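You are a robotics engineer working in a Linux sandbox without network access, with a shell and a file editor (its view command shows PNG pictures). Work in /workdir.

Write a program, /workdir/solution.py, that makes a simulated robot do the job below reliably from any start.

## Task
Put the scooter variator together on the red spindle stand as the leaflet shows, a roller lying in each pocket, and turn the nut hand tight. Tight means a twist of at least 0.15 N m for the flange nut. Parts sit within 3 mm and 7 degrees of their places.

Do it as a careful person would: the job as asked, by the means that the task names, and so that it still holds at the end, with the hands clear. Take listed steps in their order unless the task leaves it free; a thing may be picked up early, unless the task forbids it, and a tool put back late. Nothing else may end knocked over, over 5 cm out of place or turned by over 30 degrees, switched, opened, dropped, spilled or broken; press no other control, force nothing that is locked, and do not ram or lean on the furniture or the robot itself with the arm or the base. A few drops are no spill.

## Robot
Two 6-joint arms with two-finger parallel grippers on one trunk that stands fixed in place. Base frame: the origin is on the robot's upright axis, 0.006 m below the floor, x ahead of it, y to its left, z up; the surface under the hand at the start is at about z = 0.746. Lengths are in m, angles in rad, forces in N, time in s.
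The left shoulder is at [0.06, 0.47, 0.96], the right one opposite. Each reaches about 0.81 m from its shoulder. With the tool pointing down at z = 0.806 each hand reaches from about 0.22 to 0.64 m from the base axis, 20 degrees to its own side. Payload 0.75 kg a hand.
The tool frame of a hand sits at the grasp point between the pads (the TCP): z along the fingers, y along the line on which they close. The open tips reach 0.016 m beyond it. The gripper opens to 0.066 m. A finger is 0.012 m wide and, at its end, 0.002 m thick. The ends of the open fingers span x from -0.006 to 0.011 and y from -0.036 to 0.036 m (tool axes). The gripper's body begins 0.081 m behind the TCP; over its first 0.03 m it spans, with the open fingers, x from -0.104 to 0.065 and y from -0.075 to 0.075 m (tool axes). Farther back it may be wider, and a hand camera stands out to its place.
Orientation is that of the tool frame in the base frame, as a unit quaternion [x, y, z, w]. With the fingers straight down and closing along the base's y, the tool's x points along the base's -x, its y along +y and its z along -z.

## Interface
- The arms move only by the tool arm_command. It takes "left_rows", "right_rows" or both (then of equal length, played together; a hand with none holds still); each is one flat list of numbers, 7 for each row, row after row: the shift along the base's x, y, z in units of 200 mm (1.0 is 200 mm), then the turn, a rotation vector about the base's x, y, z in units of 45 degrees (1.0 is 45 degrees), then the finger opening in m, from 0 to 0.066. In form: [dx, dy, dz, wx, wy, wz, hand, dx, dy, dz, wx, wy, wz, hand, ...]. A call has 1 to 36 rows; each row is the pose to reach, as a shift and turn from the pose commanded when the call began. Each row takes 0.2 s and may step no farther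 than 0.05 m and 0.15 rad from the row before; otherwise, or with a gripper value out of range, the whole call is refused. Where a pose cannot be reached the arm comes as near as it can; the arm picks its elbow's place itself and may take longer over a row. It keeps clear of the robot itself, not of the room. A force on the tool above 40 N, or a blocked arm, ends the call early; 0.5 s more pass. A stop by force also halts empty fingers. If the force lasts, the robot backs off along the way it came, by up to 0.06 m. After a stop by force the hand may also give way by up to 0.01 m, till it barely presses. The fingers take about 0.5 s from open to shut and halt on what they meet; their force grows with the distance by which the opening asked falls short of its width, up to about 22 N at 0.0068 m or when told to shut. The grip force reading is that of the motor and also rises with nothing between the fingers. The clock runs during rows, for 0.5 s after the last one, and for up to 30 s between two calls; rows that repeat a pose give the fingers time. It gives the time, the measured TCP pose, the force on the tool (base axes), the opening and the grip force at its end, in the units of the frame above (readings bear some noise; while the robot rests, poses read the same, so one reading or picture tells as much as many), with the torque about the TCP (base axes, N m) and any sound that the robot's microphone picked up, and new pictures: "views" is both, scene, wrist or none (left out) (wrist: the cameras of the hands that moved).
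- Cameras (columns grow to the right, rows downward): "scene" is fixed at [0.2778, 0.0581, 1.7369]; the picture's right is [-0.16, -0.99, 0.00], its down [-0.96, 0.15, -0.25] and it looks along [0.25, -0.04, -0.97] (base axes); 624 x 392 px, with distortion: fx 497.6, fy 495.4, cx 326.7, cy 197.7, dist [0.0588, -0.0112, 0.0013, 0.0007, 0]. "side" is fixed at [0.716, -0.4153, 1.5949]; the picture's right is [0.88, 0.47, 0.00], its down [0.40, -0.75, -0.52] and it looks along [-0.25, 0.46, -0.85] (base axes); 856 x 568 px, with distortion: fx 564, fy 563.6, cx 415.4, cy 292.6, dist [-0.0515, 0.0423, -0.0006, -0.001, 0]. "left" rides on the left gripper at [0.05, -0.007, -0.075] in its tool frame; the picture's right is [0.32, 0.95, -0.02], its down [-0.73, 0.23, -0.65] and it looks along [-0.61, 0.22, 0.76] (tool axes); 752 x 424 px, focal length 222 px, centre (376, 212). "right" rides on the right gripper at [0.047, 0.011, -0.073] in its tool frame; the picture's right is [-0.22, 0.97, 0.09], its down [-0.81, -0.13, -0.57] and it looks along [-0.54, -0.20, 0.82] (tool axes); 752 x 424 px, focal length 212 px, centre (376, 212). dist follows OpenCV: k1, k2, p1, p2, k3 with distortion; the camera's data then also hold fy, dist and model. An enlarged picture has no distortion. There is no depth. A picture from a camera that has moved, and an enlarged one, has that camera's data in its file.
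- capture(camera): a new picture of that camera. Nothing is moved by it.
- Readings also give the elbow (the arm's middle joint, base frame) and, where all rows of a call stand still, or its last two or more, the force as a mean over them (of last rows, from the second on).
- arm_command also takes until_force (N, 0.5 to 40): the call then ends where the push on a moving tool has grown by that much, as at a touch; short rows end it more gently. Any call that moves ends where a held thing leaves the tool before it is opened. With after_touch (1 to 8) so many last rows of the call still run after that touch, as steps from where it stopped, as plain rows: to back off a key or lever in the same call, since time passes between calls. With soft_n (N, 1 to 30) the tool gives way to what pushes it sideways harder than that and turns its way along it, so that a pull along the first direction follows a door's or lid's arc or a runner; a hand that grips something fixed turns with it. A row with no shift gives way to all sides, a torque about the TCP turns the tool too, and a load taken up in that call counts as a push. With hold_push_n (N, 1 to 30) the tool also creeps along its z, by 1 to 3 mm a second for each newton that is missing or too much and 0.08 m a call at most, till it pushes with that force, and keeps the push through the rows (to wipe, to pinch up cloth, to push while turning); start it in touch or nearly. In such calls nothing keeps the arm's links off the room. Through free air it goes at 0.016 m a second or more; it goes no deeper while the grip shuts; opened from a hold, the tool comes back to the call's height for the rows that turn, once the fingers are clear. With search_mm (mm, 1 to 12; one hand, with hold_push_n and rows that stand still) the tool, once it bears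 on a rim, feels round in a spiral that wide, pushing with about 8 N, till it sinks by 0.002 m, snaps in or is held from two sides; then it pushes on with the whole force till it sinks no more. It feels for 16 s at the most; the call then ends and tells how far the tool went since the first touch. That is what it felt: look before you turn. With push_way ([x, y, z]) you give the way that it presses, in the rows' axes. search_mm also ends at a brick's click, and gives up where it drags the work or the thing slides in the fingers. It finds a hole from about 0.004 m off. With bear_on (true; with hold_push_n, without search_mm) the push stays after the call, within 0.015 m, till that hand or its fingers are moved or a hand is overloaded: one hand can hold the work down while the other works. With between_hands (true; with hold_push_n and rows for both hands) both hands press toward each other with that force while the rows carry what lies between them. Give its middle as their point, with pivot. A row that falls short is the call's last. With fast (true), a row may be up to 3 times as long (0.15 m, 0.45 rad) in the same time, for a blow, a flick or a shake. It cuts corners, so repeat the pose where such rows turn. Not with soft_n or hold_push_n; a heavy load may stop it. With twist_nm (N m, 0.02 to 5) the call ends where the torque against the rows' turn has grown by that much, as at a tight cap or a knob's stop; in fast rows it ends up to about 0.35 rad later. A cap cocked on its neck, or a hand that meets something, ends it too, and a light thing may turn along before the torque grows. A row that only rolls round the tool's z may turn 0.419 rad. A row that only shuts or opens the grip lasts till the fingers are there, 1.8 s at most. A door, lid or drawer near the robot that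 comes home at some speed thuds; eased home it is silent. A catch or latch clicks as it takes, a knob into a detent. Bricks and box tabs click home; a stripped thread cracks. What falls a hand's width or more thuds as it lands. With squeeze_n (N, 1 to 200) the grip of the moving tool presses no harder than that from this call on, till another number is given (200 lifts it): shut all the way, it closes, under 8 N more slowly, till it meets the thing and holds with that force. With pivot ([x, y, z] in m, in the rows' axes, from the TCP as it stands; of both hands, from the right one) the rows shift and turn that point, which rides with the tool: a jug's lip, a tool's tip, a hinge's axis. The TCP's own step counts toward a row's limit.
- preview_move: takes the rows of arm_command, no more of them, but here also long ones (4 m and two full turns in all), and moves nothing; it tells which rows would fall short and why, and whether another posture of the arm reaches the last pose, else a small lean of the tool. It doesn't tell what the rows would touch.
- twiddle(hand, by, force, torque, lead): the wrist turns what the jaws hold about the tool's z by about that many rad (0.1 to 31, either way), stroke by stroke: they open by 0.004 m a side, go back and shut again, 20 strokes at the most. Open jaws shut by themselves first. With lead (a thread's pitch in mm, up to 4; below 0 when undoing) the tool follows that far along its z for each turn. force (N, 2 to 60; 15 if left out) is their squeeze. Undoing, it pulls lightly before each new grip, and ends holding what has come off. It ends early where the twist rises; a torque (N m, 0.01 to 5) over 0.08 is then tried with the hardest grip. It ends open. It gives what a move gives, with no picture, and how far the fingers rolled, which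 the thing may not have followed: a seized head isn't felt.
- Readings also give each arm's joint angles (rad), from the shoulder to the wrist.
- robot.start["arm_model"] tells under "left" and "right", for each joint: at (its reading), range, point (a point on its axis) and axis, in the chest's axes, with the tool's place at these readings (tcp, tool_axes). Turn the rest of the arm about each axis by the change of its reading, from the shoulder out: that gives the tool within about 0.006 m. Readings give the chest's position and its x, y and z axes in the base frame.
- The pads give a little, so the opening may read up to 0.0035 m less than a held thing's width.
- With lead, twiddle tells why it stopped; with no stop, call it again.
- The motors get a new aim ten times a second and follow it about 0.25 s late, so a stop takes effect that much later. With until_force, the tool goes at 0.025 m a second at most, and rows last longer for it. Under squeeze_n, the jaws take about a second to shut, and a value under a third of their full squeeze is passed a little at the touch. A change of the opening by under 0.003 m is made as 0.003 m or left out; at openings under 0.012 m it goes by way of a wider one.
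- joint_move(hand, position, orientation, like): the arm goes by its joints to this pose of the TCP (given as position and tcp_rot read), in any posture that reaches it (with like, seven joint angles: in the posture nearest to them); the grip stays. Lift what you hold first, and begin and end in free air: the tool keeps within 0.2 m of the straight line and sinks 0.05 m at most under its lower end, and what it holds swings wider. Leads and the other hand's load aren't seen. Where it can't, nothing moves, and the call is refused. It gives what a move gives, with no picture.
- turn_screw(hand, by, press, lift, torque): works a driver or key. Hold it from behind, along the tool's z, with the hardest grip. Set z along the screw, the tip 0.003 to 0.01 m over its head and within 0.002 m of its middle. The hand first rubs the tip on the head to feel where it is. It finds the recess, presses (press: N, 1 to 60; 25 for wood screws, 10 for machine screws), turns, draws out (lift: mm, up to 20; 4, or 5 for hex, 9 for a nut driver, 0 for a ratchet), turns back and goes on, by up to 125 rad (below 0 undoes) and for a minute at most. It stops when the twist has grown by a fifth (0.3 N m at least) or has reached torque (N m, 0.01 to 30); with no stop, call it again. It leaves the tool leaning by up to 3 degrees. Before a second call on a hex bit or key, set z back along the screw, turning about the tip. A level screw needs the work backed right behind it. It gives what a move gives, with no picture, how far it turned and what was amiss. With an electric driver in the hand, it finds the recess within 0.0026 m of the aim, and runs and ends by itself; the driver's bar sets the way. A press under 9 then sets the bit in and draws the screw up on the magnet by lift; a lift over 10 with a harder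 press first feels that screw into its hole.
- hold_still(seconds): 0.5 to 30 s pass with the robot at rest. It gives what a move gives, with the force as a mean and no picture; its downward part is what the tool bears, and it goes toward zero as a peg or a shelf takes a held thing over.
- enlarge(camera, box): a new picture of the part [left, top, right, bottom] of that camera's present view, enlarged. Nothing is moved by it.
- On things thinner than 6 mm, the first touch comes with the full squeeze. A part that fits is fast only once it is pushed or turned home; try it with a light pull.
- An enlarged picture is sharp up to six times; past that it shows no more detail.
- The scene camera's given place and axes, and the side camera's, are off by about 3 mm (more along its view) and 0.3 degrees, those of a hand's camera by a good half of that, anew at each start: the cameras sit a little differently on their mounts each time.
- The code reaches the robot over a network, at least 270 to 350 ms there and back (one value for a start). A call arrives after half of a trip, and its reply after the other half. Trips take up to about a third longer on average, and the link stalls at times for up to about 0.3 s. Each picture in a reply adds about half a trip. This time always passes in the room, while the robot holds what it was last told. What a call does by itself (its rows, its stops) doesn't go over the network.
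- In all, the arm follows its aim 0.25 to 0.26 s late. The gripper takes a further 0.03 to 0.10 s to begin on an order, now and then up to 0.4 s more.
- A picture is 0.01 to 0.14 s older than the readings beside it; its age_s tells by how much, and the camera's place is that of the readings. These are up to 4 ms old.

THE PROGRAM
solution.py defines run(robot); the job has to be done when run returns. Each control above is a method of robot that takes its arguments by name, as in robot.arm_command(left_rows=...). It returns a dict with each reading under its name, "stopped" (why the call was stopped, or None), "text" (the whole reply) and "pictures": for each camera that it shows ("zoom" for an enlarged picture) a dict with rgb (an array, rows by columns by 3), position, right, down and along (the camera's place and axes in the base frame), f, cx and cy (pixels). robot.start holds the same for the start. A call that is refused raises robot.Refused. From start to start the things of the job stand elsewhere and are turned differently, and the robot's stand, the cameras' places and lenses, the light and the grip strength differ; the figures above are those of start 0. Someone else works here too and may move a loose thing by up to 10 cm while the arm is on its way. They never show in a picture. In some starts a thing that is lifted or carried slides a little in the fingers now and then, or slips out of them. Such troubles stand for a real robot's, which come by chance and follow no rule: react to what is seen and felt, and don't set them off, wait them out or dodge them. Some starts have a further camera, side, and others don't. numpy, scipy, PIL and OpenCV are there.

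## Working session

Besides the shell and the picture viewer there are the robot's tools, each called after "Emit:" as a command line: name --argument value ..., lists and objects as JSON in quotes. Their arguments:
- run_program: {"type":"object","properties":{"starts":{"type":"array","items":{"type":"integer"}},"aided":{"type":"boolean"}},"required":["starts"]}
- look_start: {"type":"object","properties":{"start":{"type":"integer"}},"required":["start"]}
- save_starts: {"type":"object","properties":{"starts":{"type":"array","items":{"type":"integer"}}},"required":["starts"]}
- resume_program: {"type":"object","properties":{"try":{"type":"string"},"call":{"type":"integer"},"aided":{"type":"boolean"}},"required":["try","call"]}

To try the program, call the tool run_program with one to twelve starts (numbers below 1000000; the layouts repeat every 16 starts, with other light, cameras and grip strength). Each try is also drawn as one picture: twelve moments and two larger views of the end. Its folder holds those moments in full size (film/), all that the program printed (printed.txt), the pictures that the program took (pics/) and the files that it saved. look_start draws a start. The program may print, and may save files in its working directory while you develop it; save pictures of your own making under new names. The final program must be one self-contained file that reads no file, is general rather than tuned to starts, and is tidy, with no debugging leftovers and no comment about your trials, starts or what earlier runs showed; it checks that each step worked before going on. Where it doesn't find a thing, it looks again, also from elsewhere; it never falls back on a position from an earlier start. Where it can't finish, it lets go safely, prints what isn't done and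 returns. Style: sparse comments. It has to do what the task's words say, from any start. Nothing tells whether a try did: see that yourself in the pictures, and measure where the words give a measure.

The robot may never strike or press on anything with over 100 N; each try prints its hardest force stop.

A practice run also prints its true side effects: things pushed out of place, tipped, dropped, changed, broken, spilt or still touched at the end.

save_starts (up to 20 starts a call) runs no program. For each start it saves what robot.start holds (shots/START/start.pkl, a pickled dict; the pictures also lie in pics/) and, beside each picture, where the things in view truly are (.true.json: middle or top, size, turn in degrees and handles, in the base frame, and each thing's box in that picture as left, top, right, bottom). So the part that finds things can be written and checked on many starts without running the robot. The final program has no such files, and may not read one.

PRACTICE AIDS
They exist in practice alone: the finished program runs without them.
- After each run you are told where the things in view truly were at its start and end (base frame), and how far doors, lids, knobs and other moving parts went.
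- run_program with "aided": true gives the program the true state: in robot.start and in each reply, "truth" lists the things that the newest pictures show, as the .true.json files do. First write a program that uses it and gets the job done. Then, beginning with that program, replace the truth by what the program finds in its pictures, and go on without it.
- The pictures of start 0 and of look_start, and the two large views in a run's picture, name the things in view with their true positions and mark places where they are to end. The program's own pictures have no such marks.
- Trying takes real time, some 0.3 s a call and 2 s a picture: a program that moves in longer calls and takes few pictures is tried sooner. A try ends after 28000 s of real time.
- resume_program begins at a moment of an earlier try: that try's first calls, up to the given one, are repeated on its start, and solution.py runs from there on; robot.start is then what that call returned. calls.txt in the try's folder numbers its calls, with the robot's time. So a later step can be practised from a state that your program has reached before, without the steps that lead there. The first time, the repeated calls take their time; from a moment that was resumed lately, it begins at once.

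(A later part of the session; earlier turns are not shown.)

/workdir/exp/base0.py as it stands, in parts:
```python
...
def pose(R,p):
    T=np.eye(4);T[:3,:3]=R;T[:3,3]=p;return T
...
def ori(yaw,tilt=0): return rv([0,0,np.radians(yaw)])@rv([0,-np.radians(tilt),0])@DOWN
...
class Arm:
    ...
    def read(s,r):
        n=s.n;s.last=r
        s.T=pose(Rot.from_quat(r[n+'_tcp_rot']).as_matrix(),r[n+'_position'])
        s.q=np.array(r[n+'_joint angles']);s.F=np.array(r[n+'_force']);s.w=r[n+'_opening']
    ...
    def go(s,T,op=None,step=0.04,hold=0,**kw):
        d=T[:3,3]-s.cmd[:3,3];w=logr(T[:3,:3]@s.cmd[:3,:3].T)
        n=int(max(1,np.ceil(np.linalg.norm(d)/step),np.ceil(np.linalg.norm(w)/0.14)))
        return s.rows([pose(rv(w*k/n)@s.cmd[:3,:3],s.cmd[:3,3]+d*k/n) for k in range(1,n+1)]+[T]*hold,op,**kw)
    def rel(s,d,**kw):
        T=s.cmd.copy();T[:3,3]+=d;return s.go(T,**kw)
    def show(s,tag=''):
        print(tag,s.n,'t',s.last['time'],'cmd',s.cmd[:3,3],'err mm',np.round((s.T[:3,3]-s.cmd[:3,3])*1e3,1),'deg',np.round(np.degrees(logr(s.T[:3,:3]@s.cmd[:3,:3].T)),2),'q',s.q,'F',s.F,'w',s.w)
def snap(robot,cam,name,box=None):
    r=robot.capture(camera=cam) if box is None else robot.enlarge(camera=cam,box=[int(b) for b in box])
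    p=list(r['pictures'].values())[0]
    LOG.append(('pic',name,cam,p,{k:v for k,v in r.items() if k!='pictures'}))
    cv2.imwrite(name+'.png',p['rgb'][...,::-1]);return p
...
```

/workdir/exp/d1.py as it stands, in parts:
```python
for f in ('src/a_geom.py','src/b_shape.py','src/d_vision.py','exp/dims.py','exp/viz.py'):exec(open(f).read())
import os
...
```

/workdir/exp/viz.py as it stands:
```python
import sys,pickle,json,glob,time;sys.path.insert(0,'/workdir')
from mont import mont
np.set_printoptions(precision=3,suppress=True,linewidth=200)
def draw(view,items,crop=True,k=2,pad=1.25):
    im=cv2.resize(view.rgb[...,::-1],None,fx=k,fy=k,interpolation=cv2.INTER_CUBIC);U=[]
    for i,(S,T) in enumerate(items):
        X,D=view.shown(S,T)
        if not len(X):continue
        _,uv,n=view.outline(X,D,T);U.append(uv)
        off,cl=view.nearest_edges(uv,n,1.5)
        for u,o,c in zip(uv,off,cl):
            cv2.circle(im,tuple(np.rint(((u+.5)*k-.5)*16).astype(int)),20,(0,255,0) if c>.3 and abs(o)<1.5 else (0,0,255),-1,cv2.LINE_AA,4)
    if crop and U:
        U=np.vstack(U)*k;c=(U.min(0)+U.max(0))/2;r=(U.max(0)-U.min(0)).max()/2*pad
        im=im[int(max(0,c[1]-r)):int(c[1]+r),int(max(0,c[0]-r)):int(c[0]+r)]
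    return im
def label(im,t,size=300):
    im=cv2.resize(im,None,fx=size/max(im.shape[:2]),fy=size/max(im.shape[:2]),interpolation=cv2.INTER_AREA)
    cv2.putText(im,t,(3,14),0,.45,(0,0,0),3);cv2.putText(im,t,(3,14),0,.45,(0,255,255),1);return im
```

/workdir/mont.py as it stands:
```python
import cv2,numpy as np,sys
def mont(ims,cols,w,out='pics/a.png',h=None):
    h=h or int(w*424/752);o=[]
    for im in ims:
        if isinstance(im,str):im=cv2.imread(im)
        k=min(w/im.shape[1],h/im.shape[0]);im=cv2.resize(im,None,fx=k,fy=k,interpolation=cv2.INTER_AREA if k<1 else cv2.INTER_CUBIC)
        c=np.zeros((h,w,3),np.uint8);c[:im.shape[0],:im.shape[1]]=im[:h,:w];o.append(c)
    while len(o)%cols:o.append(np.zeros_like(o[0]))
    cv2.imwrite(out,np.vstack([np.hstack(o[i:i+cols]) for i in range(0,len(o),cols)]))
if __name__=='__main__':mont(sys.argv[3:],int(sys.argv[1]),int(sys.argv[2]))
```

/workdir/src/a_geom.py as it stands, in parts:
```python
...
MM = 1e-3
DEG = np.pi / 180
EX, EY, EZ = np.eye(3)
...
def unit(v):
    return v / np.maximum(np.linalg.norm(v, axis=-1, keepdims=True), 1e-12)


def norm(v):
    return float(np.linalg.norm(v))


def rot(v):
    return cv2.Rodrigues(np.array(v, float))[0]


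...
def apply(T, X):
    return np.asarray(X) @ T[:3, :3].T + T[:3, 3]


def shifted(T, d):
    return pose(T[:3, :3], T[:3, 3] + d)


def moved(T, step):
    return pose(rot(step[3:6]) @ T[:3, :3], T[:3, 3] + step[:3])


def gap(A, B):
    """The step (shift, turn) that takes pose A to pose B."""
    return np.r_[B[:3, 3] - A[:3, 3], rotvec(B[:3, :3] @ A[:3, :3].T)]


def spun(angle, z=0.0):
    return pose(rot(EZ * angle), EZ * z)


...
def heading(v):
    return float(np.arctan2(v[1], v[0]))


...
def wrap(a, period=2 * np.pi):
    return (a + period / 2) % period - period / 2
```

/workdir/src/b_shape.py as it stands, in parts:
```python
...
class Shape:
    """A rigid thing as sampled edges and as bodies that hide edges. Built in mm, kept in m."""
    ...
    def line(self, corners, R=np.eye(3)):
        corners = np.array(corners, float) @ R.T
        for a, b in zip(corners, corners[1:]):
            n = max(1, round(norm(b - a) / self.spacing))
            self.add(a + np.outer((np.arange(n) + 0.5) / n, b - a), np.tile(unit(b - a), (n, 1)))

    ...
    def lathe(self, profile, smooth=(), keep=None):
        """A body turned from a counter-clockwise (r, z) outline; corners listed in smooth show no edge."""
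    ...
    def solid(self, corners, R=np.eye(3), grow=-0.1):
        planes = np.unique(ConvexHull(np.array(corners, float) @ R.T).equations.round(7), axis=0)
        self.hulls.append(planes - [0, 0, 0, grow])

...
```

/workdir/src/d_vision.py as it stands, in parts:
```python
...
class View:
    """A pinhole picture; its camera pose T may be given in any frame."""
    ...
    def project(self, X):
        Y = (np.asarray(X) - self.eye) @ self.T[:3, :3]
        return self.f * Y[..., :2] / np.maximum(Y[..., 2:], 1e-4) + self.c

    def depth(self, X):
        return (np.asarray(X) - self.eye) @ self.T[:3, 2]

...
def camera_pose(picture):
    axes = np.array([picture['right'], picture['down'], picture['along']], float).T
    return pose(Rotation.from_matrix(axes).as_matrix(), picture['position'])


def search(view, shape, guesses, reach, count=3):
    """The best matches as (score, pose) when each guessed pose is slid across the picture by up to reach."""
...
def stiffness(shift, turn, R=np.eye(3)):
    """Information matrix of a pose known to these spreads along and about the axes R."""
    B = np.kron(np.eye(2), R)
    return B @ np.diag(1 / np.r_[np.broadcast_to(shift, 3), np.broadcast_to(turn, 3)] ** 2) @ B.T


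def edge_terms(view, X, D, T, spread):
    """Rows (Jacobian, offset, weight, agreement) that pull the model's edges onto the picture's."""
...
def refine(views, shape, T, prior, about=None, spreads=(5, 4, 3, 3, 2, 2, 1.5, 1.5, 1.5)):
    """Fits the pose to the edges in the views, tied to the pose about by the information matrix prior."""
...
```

```bash
cd /workdir; export OMP_NUM_THREADS=1 OPENBLAS_NUM_THREADS=1; cat > exp/d4.py <<'E'
for f in ('src/a_geom.py','src/b_shape.py','src/d_vision.py','exp/dims.py','exp/viz.py'):exec(open(f).read())
O=pickle.load(open(f'exp/obs_sheave.pkl','rb'));V=[View(o[0]) for o in O]
from scipy.ndimage import maximum_filter
def scan(ys,zs,xs,angs):
    M=np.zeros((len(ys),len(zs)))
    for o,v in zip(O,V):
      for i,y in enumerate(ys):
        for j,z in enumerate(zs):
            Rs=[rot(EZ*a*DEG)@np.diag([1,m,1]) for a in angs for m in (1,-1)]
            X=np.vstack([np.array([(x,y,z) for x in xs])@R.T for R in Rs])*o[2]*MM;D=np.vstack([np.tile(R[:,0],(len(xs),1)) for R in Rs])
            M[i,j]+=edge_terms(v,X,D,o[1],1.5)[3].mean()/len(O)
    for i,j in zip(*np.nonzero((M==maximum_filter(M,5))&(M>.3))):print('%.1f %.1f %.2f'%(ys[i],zs[j],M[i,j]))
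scan(np.arange(7,11.5,.2),np.arange(22,27,.2),range(21,42,3),range(30,360,60))
scan(np.arange(0,2.2,.2),np.arange(44,49,.2),range(40,48),range(0,360,120))
E
python3 exp/d4.py
```

```text
7.4 23.2 0.60
10.6 23.2 0.63
0.0 44.0 0.40
0.6 46.4 0.60
1.6 44.8 0.76
```

```bash
cd /workdir; cat exp/base0.py - > solution.py <<'E'
def main(robot):
    L=Arm(robot,'left');R=Arm(robot,'right')
    t=robot.start['truth'][0];c=np.array(t['centre']);z0=t['foot_top_z'][0]
    R.go(pose(ori(0),[0.3,-0.45,1.0]))
    d=c[:2]-[0.06,0.47];az=np.degrees(np.arctan2(d[1],d[0]));r=np.linalg.norm(d);u=np.r_[d/r,0]
    tilt=np.degrees(np.arcsin(max(0,r-0.57)/0.2))
    T=pose(ori(az,tilt),[c[0],c[1],0.92]);L.go(T)
    T=pose(ori(az,tilt),[c[0],c[1],z0+0.05]);L.go(T,step=0.02);L.show()
    L.rel([0,0,0],op=0.0,hold=3);L.show('grip')
    snap(robot,'left','grip')
    for i in range(12):
        r=L.rel(-u*0.008,step=0.004,views='scene');L.show()
        print([(t['centre'],t['yaw'],t['tilt']) for t in r['truth'] if 'stand' in t['name']])
        if np.linalg.norm(L.F)>28:break
    L.rel([0,0,0],op=0.06,hold=3)
    L.rel([0,0,0.1])
E
```

```text
(no output)
```

Emit:
run_program --starts '[12]' --aided true

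```text
start 12: the program ran to its end; ended at 30 s after 19 calls; force stops 0; side effects: none; picture: runs/006_start12/film.png
truly, at the start (base frame, m): spindle stand middle [0.504, 0.0, 0.777], turned -83.0 degrees; drive boss middle [0.427, 0.17, 0.758], turned -68.0 degrees; sliding sheave middle [0.498, 0.282, 0.763], turned -36.0 degrees; blue roller middle [0.448, -0.161, 0.75], turned 74.0 degrees; blue roller middle [0.459, -0.237, 0.75], turned 69.0 degrees; blue roller middle [0.499, -0.209, 0.75], turned 71.0 degrees; blue roller middle [0.508, -0.251, 0.75], turned 87.0 degrees; blue roller middle [0.562, -0.212, 0.75], turned 84.0 degrees; blue roller middle [0.547, -0.259, 0.75], turned -97.0 degrees; ramp plate middle [0.667, 0.283, 0.748], turned -87.0 degrees; slide piece middle [0.461, -0.326, 0.749], turned -42.0 degrees; slide piece middle [0.422, -0.331, 0.749], turned -111.0 degrees; slide piece middle [0.587, -0.242, 0.749], turned -179.0 degrees; spacer middle [0.454, 0.218, 0.745], turned -68.0 degrees; flange nut middle [0.55, 0.134, 0.746], turned 90.0 degrees; sheave board middle [0.545, 0.219, 0.736], turned -94.0 degrees
truly, at the end (base frame, m): spindle stand middle [0.497, 0.008, 0.777], turned -81.0 degrees; drive boss middle [0.427, 0.17, 0.758], turned -68.0 degrees; sliding sheave middle [0.498, 0.282, 0.763], turned -36.0 degrees; blue roller middle [0.448, -0.161, 0.75], turned 74.0 degrees; blue roller middle [0.459, -0.237, 0.75], turned 69.0 degrees; blue roller middle [0.499, -0.209, 0.75], turned 71.0 degrees; blue roller middle [0.508, -0.251, 0.75], turned 87.0 degrees; blue roller middle [0.562, -0.212, 0.75], turned 84.0 degrees; blue roller middle [0.547, -0.259, 0.75], turned -97.0 degrees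; ramp plate middle [0.667, 0.283, 0.748], turned -87.0 degrees; slide piece middle [0.461, -0.326, 0.749], turned -42.0 degrees; slide piece middle [0.422, -0.331, 0.749], turned -111.0 degrees; slide piece middle [0.587, -0.242, 0.749], turned -179.0 degrees; spacer middle [0.454, 0.218, 0.745], turned -68.0 degrees; flange nut middle [0.55, 0.134, 0.746], turned 90.0 degrees; sheave board middle [0.545, 0.219, 0.736], turned -94.0 degrees
g [-1.4  -0.29 -0.47] q [ 0.813  0.993  0.     0.949  0.023  0.787 -0.019] F [ 16.6 -18.1   0.7] w 0.0133
[([0.504, 0.0, 0.777], -83.0, 0)]
 left t 12.2 cmd [0.493  0.0116 0.781 ] err mm [ 2. -5.  0.] deg [-1.47  0.   -0.15] q [ 0.812  0.962  0.     1.018  0.028  0.75  -0.021] F [ 16.4 -18.3  -0.5] w 0.0133
[([0.501, 0.004, 0.777], -82.0, 0)]
 left t 13.5 cmd [0.4875 0.0174 0.781 ] err mm [ 0.8 -2.8 -2. ] deg [-1.09  0.21 -0.35] q [ 0.81   0.929  0.     1.087  0.028  0.721 -0.024] F [ 7.3 -5.8  2.8] w 0.0127
[([0.497, 0.009, 0.777], -81.0, 0)]
STOP stopped in row 1 (left hand): the held thing left the tool; the commanded pose is now the measured one
 left t 14.9 cmd [0.482  0.0233 0.781 ] err mm [ 3.5 -4.7 -5.8] deg [-0.43  0.83 -0.36] q [ 0.808  0.927  0.     1.101  0.028  0.726 -0.026] F [ 4.7 -4.6  4.9] w 0.0
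[([0.497, 0.008, 0.777], -81.0, 0)]
 left t 16.2 cmd [0.4765 0.0291 0.781 ] err mm [ 5.1 -6.2 -7.9] deg [-0.59  0.78 -0.27] q [ 0.808  0.908  0.     1.148  0.03   0.696 -0.026] F [ 9.4 -9.5 -0.2] w 0.0
[([0.497, 0.008, 0.777], -81.0, 0)]
 left t 17.6 cmd [0.471  0.0349 0.781 ] err mm [  3.8  -4.7 -12.3] deg [-0.16  1.23 -0.23] q [ 0.808  0.888  0.     1.204  0.03   0.672 -0.026] F [ 8.4 -8.9 -3. ] w 0.0
[([0.497, 0.008, 0.777], -81.0, 0)]
 left t 19.0 cmd [0.4655 0.0407 0.781 ] err mm [  3.   -4.  -12.5] deg [ 0.14  1.34 -0.2 ] q [ 0.808  0.86   0.     1.258  0.03   0.648 -0.028] F [  9.2 -10.9  -4.5] w 0.0
[([0.497, 0.008, 0.777], -81.0, 0)]
 left t 20.4 cmd [0.4601 0.0465 0.781 ] err mm [  3.3  -4.3 -12.5] deg [ 0.14  1.34 -0.2 ] q [ 0.808  0.836  0.     1.307  0.031  0.625 -0.03 ] F [ 9.5 -9.  -3.4] w 0.0
[([0.497, 0.008, 0.777], -81.0, 0)]
 left t 21.8 cmd [0.4546 0.0523 0.781 ] err mm [  3.4  -4.7 -12.5] deg [-0.01  1.29 -0.22] q [ 0.81   0.813  0.     1.354  0.031  0.597 -0.03 ] F [ 8.5 -9.8 -3.2] w 0.0
[([0.497, 0.008, 0.777], -81.0, 0)]
 left t 23.2 cmd [0.4491 0.0582 0.781 ] err mm [  2.4  -3.9 -12.5] deg [ 0.2   1.44 -0.32] q [ 0.81   0.787  0.     1.407  0.033  0.576 -0.031] F [ 8.2 -9.3 -4.8] w 0.0
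[([0.497, 0.008, 0.777], -81.0, 0)]
 left t 24.5 cmd [0.4436 0.064  0.781 ] err mm [  2.2  -3.8 -12.9] deg [ 0.29  1.65 -0.33] q [ 0.81   0.766  0.     1.45   0.035  0.555 -0.033] F [ 7.5 -9.4 -6.1] w 0.0
[([0.497, 0.008, 0.777], -81.0, 0)]
 left t 26.0 cmd [0.4381 0.0698 0.781 ] err mm [  2.1  -3.8 -12.3] deg [ 0.29  1.4  -0.19] q [ 0.81   0.744  0.     1.496  0.035  0.532 -0.033] F [ 7.5 -8.3 -4.7] w 0.0
[([0.497, 0.008, 0.777], -81.0, 0)]
```

```bash
cd /workdir; cat > src/c_parts.py <<'E'


# ---------------------------------------------------------------- the parts (drawing sizes, mm)

NOMINAL_SCALE = 0.96
MIRROR = np.diag([1.0, -1, 1])


def stand_shape(scale):
    s = Shape(scale, 3)
    s.lathe([(0, 17.3), (18, 17.3), (18, 25), (7, 25), (7, 79.8), (5.9, 80.3), (5.9, 94.1), (5, 96), (0, 96)],
            smooth=(5,))
    s.box((-62.5, 62.5), (-62.5, 62.5), (4.4, 15.8))
    for k in range(4):
        for z in (4.4, 15.8):
            s.line([(62.5, -58, z), (62.5, 58, z)], rot(EZ * k * 90 * DEG))
    return s


def bush_shape(scale, outer, inner, height, outer_bevel, inner_bevel):
    s = Shape(scale, 1.3)
    a, b = outer_bevel, inner_bevel
    s.lathe([(inner + b, 0), (outer - a, 0), (outer, a), (outer, height - a), (outer - a, height),
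             (inner + b, height), (inner, height - b), (inner, b)])
    return s


def sheave_shape(scale):
    """One of its ribs stands on the x axis."""
    s = Shape(scale, 2.5)
    s.lathe([(12.1, 0), (16.2, 0), (54, 8.1), (54, 11.2), (50.9, 11.2), (50.9, 32), (47.3, 32), (47.3, 11),
             (16.2, 11), (16.21, 30), (12.1, 30)], smooth=(7, 8))
    for k in range(6):
        R = rot(EZ * (30 + 60 * k) * DEG)
        for half in (R, R @ MIRROR):
            for y in (7.43, 10.57):
                s.line([(20, y, 23), (44, y, 23)], half)
            s.solid([(x, y, z) for x in (15, 46) for y, z in ((7.43, 9), (7.43, 23), (9, 24.6), (10.57, 23),
                                                              (10.57, 9))], half)
        s.line([(46.9, -6, 25), (46.9, 6, 25)], R)
    s.spacing = 1.5
    for k in range(3):
        R = rot(EZ * 120 * k * DEG)
        for y in (-1.55, 1.55):
            s.line([(38.95, y, 22), (38.95, y, 44.55), (47.9, y, 44.55), (47.9, y, 32)], R)
        s.solid([(x, y, z) for x in (38.95, 47.9) for y, z in ((-1.55, 9), (-1.55, 44.55), (0, 47), (1.55, 44.55),
                                                               (1.55, 9))], R)
    return s


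def roller_shape(scale):
    s = Shape(scale, 1.0)
    s.lathe([(2.15, -7), (6.8, -7), (8.4, -7), (9, -6.4), (9, 6.4), (8.4, 7), (6.8, 7), (2.15, 7)])
    return s


def plate_shape(scale):
    """One of its notches lies on the x axis."""
    def beside_notch(P):
        a, r = wrap(np.arctan2(P[:, 1], P[:, 0]), 120 * DEG), np.hypot(P[:, 0], P[:, 1])
        return (np.abs(r * np.sin(a)) > 6.55) | (r * np.cos(a) < 33.75)

    s = Shape(scale, 1.8)
    s.lathe([(7.08, 0), (44.5, 0), (44.5, 2.5), (13, 2.5), (13, 15.5), (12.5, 16), (7.08, 16)], keep=beside_notch)
    for k in range(3):
        for z in (0, 2.5):
            s.line([(44, -6.44, z), (33.85, -6.44, z), (33.85, 6.44, z), (44, 6.44, z)], rot(EZ * 120 * k * DEG))
    return s


def piece_shape(scale):
    """Its slot opens along x."""
    s = Shape(scale, 0.8)
    for half in (np.eye(3), MIRROR):
        s.line([(-6, 0, 16), (-6, 9.5, 16), (5, 9.5, 16), (5, 1.8, 16), (-1.95, 1.8, 16), (-1.95, 0, 16)], half)
        for x in (-6, 5):
            s.line([(x, 9.5, 16), (x, 9.5, 8), (x, 6, 8), (x, 6, 1)], half)
        s.line([(-6, 9.5, 8), (5, 9.5, 8)], half)
        s.line([(-6, 6, 1), (5, 6, 1)], half)
        s.line([(5, 1.8, 16), (5, 1.8, 1)], half)
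        s.line([(-6, 0, 0), (-6, 5, 0)], half)
        s.box((-6, 5), (1.8, 9.5), (8, 16), half)
        s.box((-6, 5), (1.8, 6), (0, 16), half)
    s.box((-6, -1.95), (-6, 6), (0, 16))
    return s


def nut_shape(scale):
    """One of its flats faces along x."""
    s = Shape(scale, 1.0)
    s.lathe([(6.32, 0), (12.5, 0), (12.5, 1.45), (9.3, 1.45), (9.2, 11.5), (6.32, 11.5)], smooth=(3, 4))
    for k in range(6):
        R = rot(EZ * 60 * k * DEG)
        s.line([(9.53, -5.5, 11.5), (9.53, 5.5, 11.5), (9.53, 5.5, 1.5), (9.53, -5.5, 1.5)], R)
        s.box((6.6, 9.53), (-5.5, 5.5), (0, 11.5), R)
    return s


def part_shapes(scale):
    return {'stand': stand_shape(scale), 'boss': bush_shape(scale, 12, 7.15, 35, 1, 1), 'sheave': sheave_shape(scale),
            'roller': roller_shape(scale), 'plate': plate_shape(scale), 'piece': piece_shape(scale),
            'spacer': bush_shape(scale, 13, 7.11, 9, 0.42, 0.82), 'nut': nut_shape(scale)}
E
cat > exp/arm1.py <<'E'
import pickle,time
np.set_printoptions(precision=2,suppress=True,linewidth=200)
LOG=[]
JOINTS=[0,1,3,4,5,6]
DOWN=np.diag([-1.,1,-1])
def ori(yaw,tilt=0,roll=0): return rot(EZ*yaw*DEG)@rot(-EY*tilt*DEG)@rot(EZ*roll*DEG)@DOWN
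class Chain:
    def __init__(self,start,side):
        m=start['arm_model'][side]
        chest=pose(np.array(start['chest axes']).T,start['chest position'])
        self.at=np.array(m['at'])[JOINTS]
        self.points=apply(chest,np.array(m['point'])[JOINTS]);self.axes=unit(np.array(m['axis'])[JOINTS]@chest[:3,:3].T)
        self.home=pose(Rotation.from_matrix(chest[:3,:3]@np.array(m['tool_axes']).T).as_matrix(),apply(chest,m['tcp']))
    def fk(self,q):
        R,p=np.eye(3),np.zeros(3);axes=[];pts=[]
        for a,c,d in zip(self.axes,self.points,q-self.at):
            axes.append(R@a);pts.append(R@c+p);R=R@rot(a*d);p=pts[-1]-R@c
        T=pose(R,p)@self.home;axes=np.array(axes);pts=np.array(pts)
        return T,np.vstack([np.cross(axes,T[:3,3]-pts).T,axes.T]),pts
    def ik(self,T,q):
        for i in range(30):
            A,J,_=self.fk(q);e=gap(A,T)
            if np.abs(e).max()<1e-6:break
            d=np.linalg.solve(J.T@J+1e-6*np.eye(6),J.T@e);q=q+d/max(1,np.abs(d).max()/.5)
        return q
class Arm:
    def __init__(s,robot,n):
        s.r=robot;s.n=n;s.K=Chain(robot.start,n);s.read(robot.start);s.op=.066
        s.read(robot.joint_move(hand=n,position=robot.start[n+'_position'],orientation=[0,1,0,0]))
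        s.aim=pose(DOWN,robot.start[n+'_position']);s.qa=s.K.ik(s.aim,s.q)
        s.half=np.array([3.3,16,11,2,5,1])*1e-3;s.bias=np.zeros(6)
    def read(s,r):
        n=s.n;s.last=r
        s.T=pose(Rotation.from_quat(r[n+'_tcp_rot']).as_matrix(),r[n+'_position']);s.q=np.array(r[n+'_joint angles'])[JOINTS]
    def go(s,T,op=None,step=.025,hold=0,tag=''):
        if op is not None:s.op=op
        A=s.K.fk(s.q)[0];g=gap(A,T);n=int(max(1,np.ceil(norm(g[:3])/step),np.ceil(norm(g[3:])/.09)))
        q=s.q;aims=[];q0=q
        for k in range(1,n+1):
            q1=s.K.ik(moved(A,g*k/n),q);aims.append(q1-s.bias+s.half*np.sign(q1-q));d=q1-q;q=q1
        aims+=[aims[-1]]*hold
        Ts=[];P=s.aim
        for a in aims:
            Q=s.K.fk(a)[0];g=gap(P,Q);m=int(max(1,np.ceil(norm(g[:3])/.048),np.ceil(norm(g[3:])/.14)))
            Ts+=[moved(P,g*k/m) for k in range(1,m+1)];P=Q
        for i in range(0,len(Ts),30):
            rows=[float(x) for Q in Ts[i:i+30] for x in np.r_[gap(s.aim,Q)/([.2]*3+[np.pi/4]*3),s.op]]
            r=s.r.arm_command(**{s.n+'_rows':rows});s.aim=Ts[i:i+30][-1];s.read(r)
            if r['stopped']:print('STOP',r['stopped']);s.aim=s.T;break
        s.qa=s.K.ik(s.aim,s.q)
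        LOG.append(dict(k='move',n=s.n,q0=q0,want=q,d=d,qa=s.qa,q=s.q,T=s.T,F=r[s.n+'_force'],M=r[s.n+'_moment'],tag=tag))
def picture(robot,cam,tag,box=None,arm=None):
    r=robot.capture(camera=cam) if box is None else robot.enlarge(camera=cam,box=[int(b) for b in box])
    p=list(r['pictures'].values())[0]
    LOG.append(dict(k='pic',tag=tag,cam=cam,p=p,q=arm and arm.q,T=arm and arm.T,w=arm and arm.last[arm.n+'_opening']));return p
def zoom(robot,cam,v,X,rad,tag,arm=None):
    u=v.project(X);h=rad/v.depth(X)*v.f
    return picture(robot,cam,tag,[max(0,u[0]-h),max(0,u[1]-h),min(v.w,u[0]+h),min(v.h,max(u[1]+h,100))],arm)
def run(robot):
    try: main(robot)
    finally: pickle.dump((robot.start,LOG),open('log.pkl','wb'))
E
cat src/{a_geom,b_shape,c_parts,d_vision}.py exp/arm1.py - > solution.py <<'E'
def main(robot):
    t0=time.time()
    arms=[Arm(robot,'left'),Arm(robot,'right')]
    t=robot.start['truth'][0];c=np.array(t['centre']);z0=t['foot_top_z'][0]
    mount={a.n:inv(pose(Rotation.from_quat(robot.start[a.n+'_tcp_rot']).as_matrix(),robot.start[a.n+'_position']))@camera_pose(robot.start['pictures'][a.n]) for a in arms}
    park={a.n:pose(ori(-sg*60),[0.18,sg*0.24,1.0]) for a,sg in zip(arms,(1,-1))}
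    for a in arms:a.go(park[a.n])
    for cam in ('scene','side'):
        v=View(picture(robot,cam,'full'))
        zoom(robot,cam,v,c,0.1,'stand')
    wv=lambda a:View(robot.start['pictures'][a.n],a.T@mount[a.n])
    rng=np.random.default_rng(1)
    for a,sg in zip(arms,(1,-1)):
        a.go(pose(ori(-sg*100),[0.30,sg*0.10,0.9]))
        a.go(pose(ori(-sg*100),[0.30,sg*0.10,z0+0.06]))
        for op in (0.012,0.03,0.066):
            a.go(a.T,op=op,hold=4)
            zoom(robot,a.n,wv(a),apply(a.T,[0,0,-0.005]),0.028,'finger',a)
        a.go(pose(ori(-sg*60),[0.33,sg*0.10,0.93]))
        def shot(tag):zoom(robot,a.n,wv(a),c-EZ*.015,0.085,tag,a)
        for x,y,z,tl,dy in [(.15,.15,.20,0,0),(.15,.03,.16,0,0),(.2,-.06,.16,0,0),(.1,.15,.16,0,25),(.1,.15,.16,0,-25),(0,.2,.18,0,0),(.05,.25,.3,0,0),(.25,.2,.26,0,0),(.16,.16,.14,20,0),(.05,.05,.2,25,0),(.2,.1,.10,0,0),(.11,.11,.15,0,0)]:
            a.go(pose(ori(heading([x,-sg*y])/DEG+dy,tl),[c[0]-x,c[1]+sg*y,z0+z]),hold=1,tag='big');shot('big')
        T0=a.T
        for i in range(12):
            a.go(shifted(T0,rng.normal(size=3)*(0.006 if i<6 else 0.0015)),hold=1,tag='small');shot('small')
        robot.hold_still(seconds=10);shot('held')
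        a.go(pose(ori(-sg*60),[0.33,sg*0.10,0.95]));a.go(park[a.n])
    print('real',time.time()-t0)
E
```

```text
(no output)
```

Emit:
run_program --starts '[1,8,19,12]' --aided true

```text
start 1: the program ran to its end; ended at 181 s after 130 calls; force stops 0; side effects: none; picture: runs/007_start1/film.png
truly, at the start (base frame, m): spindle stand middle [0.502, 0.022, 0.781], turned -9.0 degrees; drive boss middle [0.585, 0.181, 0.762], turned -77.0 degrees; sliding sheave middle [0.41, 0.323, 0.763], turned 12.0 degrees; blue roller middle [0.421, -0.147, 0.754], turned -96.0 degrees; blue roller middle [0.412, -0.201, 0.754], turned -91.0 degrees; blue roller middle [0.495, -0.188, 0.754], turned -114.0 degrees; blue roller middle [0.468, -0.214, 0.754], turned -110.0 degrees; blue roller middle [0.536, -0.183, 0.754], turned -101.0 degrees; blue roller middle [0.5, -0.233, 0.754], turned 91.0 degrees; ramp plate middle [0.577, 0.303, 0.752], turned 129.0 degrees; slide piece middle [0.446, -0.318, 0.753], turned -35.0 degrees; slide piece middle [0.514, -0.331, 0.753], turned 10.0 degrees; slide piece middle [0.522, -0.15, 0.753], turned 126.0 degrees; spacer middle [0.429, 0.226, 0.749], turned -5.0 degrees; flange nut middle [0.494, 0.211, 0.75], turned -76.0 degrees; roller board middle [0.471, -0.246, 0.741], turned -101.0 degrees
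truly, at the end (base frame, m): spindle stand middle [0.502, 0.022, 0.781], turned -9.0 degrees; drive boss middle [0.585, 0.181, 0.762], turned -77.0 degrees; sliding sheave middle [0.41, 0.323, 0.763], turned 12.0 degrees; blue roller middle [0.421, -0.147, 0.754], turned -96.0 degrees; blue roller middle [0.412, -0.201, 0.754], turned -91.0 degrees; blue roller middle [0.495, -0.188, 0.754], turned -114.0 degrees; blue roller middle [0.468, -0.214, 0.754], turned -110.0 degrees; blue roller middle [0.536, -0.183, 0.754], turned -101.0 degrees; blue roller middle [0.5, -0.233, 0.754], turned 91.0 degrees; ramp plate middle [0.577, 0.303, 0.752], turned 129.0 degrees; slide piece middle [0.446, -0.318, 0.753], turned -35.0 degrees; slide piece middle [0.514, -0.331, 0.753], turned 10.0 degrees; slide piece middle [0.522, -0.15, 0.753], turned 126.0 degrees; spacer middle [0.429, 0.226, 0.749], turned -5.0 degrees; flange nut middle [0.494, 0.211, 0.75], turned -76.0 degrees; roller board middle [0.471, -0.246, 0.741], turned -101.0 degrees
real 111.27282786369324

start 8: the program ran to its end; ended at 190 s after 130 calls; force stops 0; side effects: none; picture: runs/007_start8/film.png
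truly, at the start (base frame, m): spindle stand middle [0.501, 0.046, 0.782], turned 2.0 degrees; drive boss middle [0.482, 0.164, 0.762], turned -121.0 degrees; sliding sheave middle [0.443, 0.29, 0.768], turned 100.0 degrees; blue roller middle [0.432, -0.111, 0.754], turned -106.0 degrees; blue roller middle [0.43, -0.157, 0.754], turned 105.0 degrees; blue roller middle [0.481, -0.114, 0.754], turned 73.0 degrees; blue roller middle [0.442, -0.188, 0.754], turned 73.0 degrees; blue roller middle [0.512, -0.126, 0.755], turned 86.0 degrees; blue roller middle [0.52, -0.169, 0.754], turned 88.0 degrees; ramp plate middle [0.611, 0.345, 0.752], turned -97.0 degrees; slide piece middle [0.472, -0.263, 0.753], turned -143.0 degrees; slide piece middle [0.421, -0.24, 0.753], turned -164.0 degrees; slide piece middle [0.525, -0.23, 0.753], turned 19.0 degrees; spacer middle [0.549, 0.244, 0.749], turned -123.0 degrees; flange nut middle [0.547, 0.204, 0.75], turned -80.0 degrees; roller board middle [0.46, -0.189, 0.741], turned -94.0 degrees
truly, at the end (base frame, m): spindle stand middle [0.445, 0.033, 0.782], turned 1.0 degrees; drive boss middle [0.482, 0.164, 0.762], turned -121.0 degrees; sliding sheave middle [0.443, 0.29, 0.768], turned 100.0 degrees; blue roller middle [0.432, -0.111, 0.754], turned -106.0 degrees; blue roller middle [0.43, -0.157, 0.754], turned 105.0 degrees; blue roller middle [0.481, -0.114, 0.754], turned 73.0 degrees; blue roller middle [0.442, -0.188, 0.754], turned 73.0 degrees; blue roller middle [0.512, -0.126, 0.755], turned 86.0 degrees; blue roller middle [0.52, -0.169, 0.754], turned 88.0 degrees; ramp plate middle [0.611, 0.345, 0.752], turned -97.0 degrees; slide piece middle [0.472, -0.263, 0.753], turned -143.0 degrees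; slide piece middle [0.421, -0.24, 0.753], turned -164.0 degrees; slide piece middle [0.525, -0.23, 0.753], turned 19.0 degrees; spacer middle [0.549, 0.244, 0.749], turned -123.0 degrees; flange nut middle [0.547, 0.204, 0.75], turned -80.0 degrees; roller board middle [0.46, -0.189, 0.741], turned -94.0 degrees
real 116.07706952095032

start 19: the program ran to its end; ended at 197 s after 130 calls; force stops 0; side effects: none; picture: runs/007_start19/film.png
truly, at the start (base frame, m): spindle stand middle [0.513, 0.083, 0.779], turned -177.0 degrees; drive boss middle [0.634, 0.226, 0.759], turned -8.0 degrees; sliding sheave middle [0.458, 0.371, 0.765], turned 40.0 degrees; blue roller middle [0.496, -0.104, 0.751], turned 70.0 degrees; blue roller middle [0.463, -0.136, 0.751], turned 86.0 degrees; blue roller middle [0.528, -0.095, 0.751], turned -105.0 degrees; blue roller middle [0.531, -0.174, 0.751], turned -91.0 degrees; blue roller middle [0.591, -0.138, 0.751], turned 85.0 degrees; blue roller middle [0.564, -0.157, 0.751], turned -126.0 degrees; ramp plate middle [0.645, 0.375, 0.749], turned -150.0 degrees; slide piece middle [0.558, -0.279, 0.75], turned 162.0 degrees; slide piece middle [0.454, -0.188, 0.75], turned -12.0 degrees; slide piece middle [0.455, -0.069, 0.75], turned -57.0 degrees; spacer middle [0.449, 0.271, 0.747], turned -14.0 degrees; flange nut middle [0.537, 0.237, 0.748], turned -7.0 degrees; sheave board middle [0.539, 0.294, 0.738], turned -102.0 degrees
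truly, at the end (base frame, m): spindle stand middle [0.454, 0.055, 0.779], turned -178.0 degrees; drive boss middle [0.634, 0.226, 0.759], turned -8.0 degrees; sliding sheave middle [0.458, 0.371, 0.765], turned 40.0 degrees; blue roller middle [0.496, -0.104, 0.751], turned 70.0 degrees; blue roller middle [0.463, -0.136, 0.751], turned 86.0 degrees; blue roller middle [0.528, -0.095, 0.751], turned -105.0 degrees; blue roller middle [0.531, -0.174, 0.751], turned -91.0 degrees; blue roller middle [0.591, -0.138, 0.751], turned 85.0 degrees; blue roller middle [0.564, -0.157, 0.751], turned -126.0 degrees; ramp plate middle [0.645, 0.375, 0.749], turned -150.0 degrees; slide piece middle [0.558, -0.279, 0.75], turned 162.0 degrees; slide piece middle [0.454, -0.188, 0.75], turned -12.0 degrees; slide piece middle [0.455, -0.069, 0.75], turned -57.0 degrees; spacer middle [0.449, 0.271, 0.747], turned -14.0 degrees; flange nut middle [0.537, 0.237, 0.748], turned -7.0 degrees; roller board middle [0.526, -0.165, 0.739], turned -107.0 degrees
real 118.51905465126038

start 12: the program ran to its end; ended at 186 s after 130 calls; force stops 0; side effects: none; picture: runs/007_start12/film.png
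truly, at the start (base frame, m): spindle stand middle [0.504, 0.0, 0.777], turned -83.0 degrees; drive boss middle [0.427, 0.17, 0.758], turned -68.0 degrees; sliding sheave middle [0.498, 0.282, 0.763], turned -36.0 degrees; blue roller middle [0.448, -0.161, 0.75], turned 74.0 degrees; blue roller middle [0.459, -0.237, 0.75], turned 69.0 degrees; blue roller middle [0.499, -0.209, 0.75], turned 71.0 degrees; blue roller middle [0.508, -0.251, 0.75], turned 87.0 degrees; blue roller middle [0.562, -0.212, 0.75], turned 84.0 degrees; blue roller middle [0.547, -0.259, 0.75], turned -97.0 degrees; ramp plate middle [0.667, 0.283, 0.748], turned -87.0 degrees; slide piece middle [0.461, -0.326, 0.749], turned -42.0 degrees; slide piece middle [0.422, -0.331, 0.749], turned -111.0 degrees; slide piece middle [0.587, -0.242, 0.749], turned -179.0 degrees; spacer middle [0.454, 0.218, 0.745], turned -68.0 degrees; flange nut middle [0.55, 0.134, 0.746], turned 90.0 degrees; sheave board middle [0.545, 0.219, 0.736], turned -94.0 degrees
truly, at the end (base frame, m): spindle stand middle [0.504, 0.0, 0.777], turned -83.0 degrees; drive boss middle [0.427, 0.17, 0.758], turned -68.0 degrees; sliding sheave middle [0.498, 0.282, 0.763], turned -36.0 degrees; blue roller middle [0.448, -0.161, 0.75], turned 74.0 degrees; blue roller middle [0.459, -0.237, 0.75], turned 69.0 degrees; blue roller middle [0.499, -0.209, 0.75], turned 71.0 degrees; blue roller middle [0.508, -0.251, 0.75], turned 87.0 degrees; blue roller middle [0.562, -0.212, 0.75], turned 84.0 degrees; blue roller middle [0.547, -0.259, 0.75], turned -97.0 degrees; ramp plate middle [0.667, 0.283, 0.748], turned -87.0 degrees; slide piece middle [0.461, -0.326, 0.749], turned -42.0 degrees; slide piece middle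 [0.422, -0.331, 0.749], turned -111.0 degrees; slide piece middle [0.587, -0.242, 0.749], turned -179.0 degrees; spacer middle [0.454, 0.218, 0.745], turned -68.0 degrees; flange nut middle [0.55, 0.134, 0.746], turned 90.0 degrees; roller board middle [0.493, -0.263, 0.738], turned -97.0 degrees
real 111.17451000213623
```

```bash
cd /workdir; du -sh runs; df -h . | tail -1
```

```text
645M	runs
/dev/vda        252G  2.3G   79G   3% /
```

```bash
cd /workdir; export OMP_NUM_THREADS=1 OPENBLAS_NUM_THREADS=1; cat > exp/c1.py <<'E'
for f in ('src/a_geom.py','src/b_shape.py','src/c_parts.py','src/d_vision.py','exp/arm1.py','exp/viz.py'):exec(open(f).read())
np.set_printoptions(precision=1)
SC=json.load(open('exp/scales.json'))
for s in (1,8,19,12):
    st,L=pickle.load(open(f'runs/007_start{s}/log.pkl','rb'));S=stand_shape(SC[s%16])
    t=st['truth'][0];T0=pose(rot(EZ*t['yaw']*DEG),t['centre'][:2]+[t['foot_top_z'][0]])
    out=[]
    for e in L:
        if e['k']=='move':mv=e
        if e['k']=='pic' and e['tag'] in('stand','big','small','held'):
            v=View(e['p'])
            G=[shifted(T0@spun(a*DEG),EZ*dz) for a in (-6,-3,0,3,6) for dz in (-.01,0,.01)]
            if s in(8,19):G+=[shifted(g,{8:[-.056,-.013,0],19:[-.059,-.028,0]}[s]) for g in G]
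            c=search(v,S,G,0.04,1);pr=stiffness(.03,5*DEG)
            F=max((refine([v],S,refine([v],S,T,pr,spreads=(12,10,8,8,6,6)).T,pr,T) for _,T in c[:5]),key=lambda f:f.score)
            out.append(dict(tag=e['tag'],cam=e['cam'],C=v.T,T=F.T,score=F.score,q=e['q'],mv=mv,info=F.info))
            if s==8 and e['tag']!='small':print(e['tag'],e['cam'],'%.2f'%F.score,gap(T0,F.T)[:3]*1e3,gap(T0,F.T)[3:]/DEG)
    pickle.dump((st,out),open(f'exp/cal{s}.pkl','wb'))
E
python3 exp/c1.py
```

```text
stand scene 0.81 [-4.2 -6.6 -5.8] [-0.5  0.1 -0.5]
stand side 0.79 [ 3.2  2.1 -1.8] [ 0.2 -0.1 -0.5]
big left 0.87 [  4.5 -20.9  12.6] [-3.4 -1.8  0.3]
big left 0.76 [  0.8 -19.2   4.7] [-3.6 -1.4  0.2]
big left 0.78 [ -2.  -18.8  -1.7] [-3.7 -0.8 -0.1]
big left 0.41 [  6.  -17.7  10.8] [-3.1 -2.   0.4]
big left 0.80 [  1.9 -18.2  11. ] [-3.4 -1.9  0.3]
big left 0.87 [  4.6 -17.1   8.7] [-3.1 -2.3  0.1]
big left 0.86 [  9.7 -21.1  13.1] [-2.8 -2.3 -0.2]
big left 0.89 [  3.7 -25.3  17. ] [-3.6 -1.5  0.2]
big left 0.83 [  3.4 -13.1  19.5] [-3.2 -1.9  0.7]
big left 0.82 [  2.9 -20.5  10.2] [-3.5 -1.7  0.2]
big left 0.76 [-55.3 -27.8  10.1] [-3.5 -1.6  0.5]
big left 0.68 [-53.1 -32.    8. ] [-3.5 -1.8  0. ]
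held left 0.67 [-53.4 -31.4   8. ] [-3.5 -1.8  0.1]
big right 0.77 [-64.    1.8   5.1] [ 2.1 -0.5  2. ]
big right 0.80 [-59.2   0.8   1.3] [ 1.8 -0.4  2.2]
big right 0.77 [-57.8   4.1   0.1] [ 1.6 -0.4  2.4]
big right 0.81 [-63.9  -2.5   5.6] [ 2.3 -0.4  2.1]
big right 0.34 [-28.5  21.1 -38.3] [1.3 3.1 1.8]
big right 0.76 [-64.9  -7.1   5.1] [ 2.2 -0.7  2. ]
big right 0.85 [-66.4  -1.6   6.9] [ 2.  -0.6  2.3]
big right 0.79 [-67.9   9.6   6.5] [ 2.1 -0.4  1.8]
big right 0.66 [-61.7  -1.2   6.3] [ 1.6 -1.4  1.6]
big right 0.82 [-55.9  -6.7   2.9] [ 1.1 -1.3  1.9]
big right 0.70 [-61.8   1.9   3.7] [ 2.  -0.7  1.3]
big right 0.76 [-62.2  -2.    4. ] [ 2.1 -0.5  2.1]
held right 0.75 [-62.4  -1.6   3.9] [ 2.1 -0.5  2. ]
```

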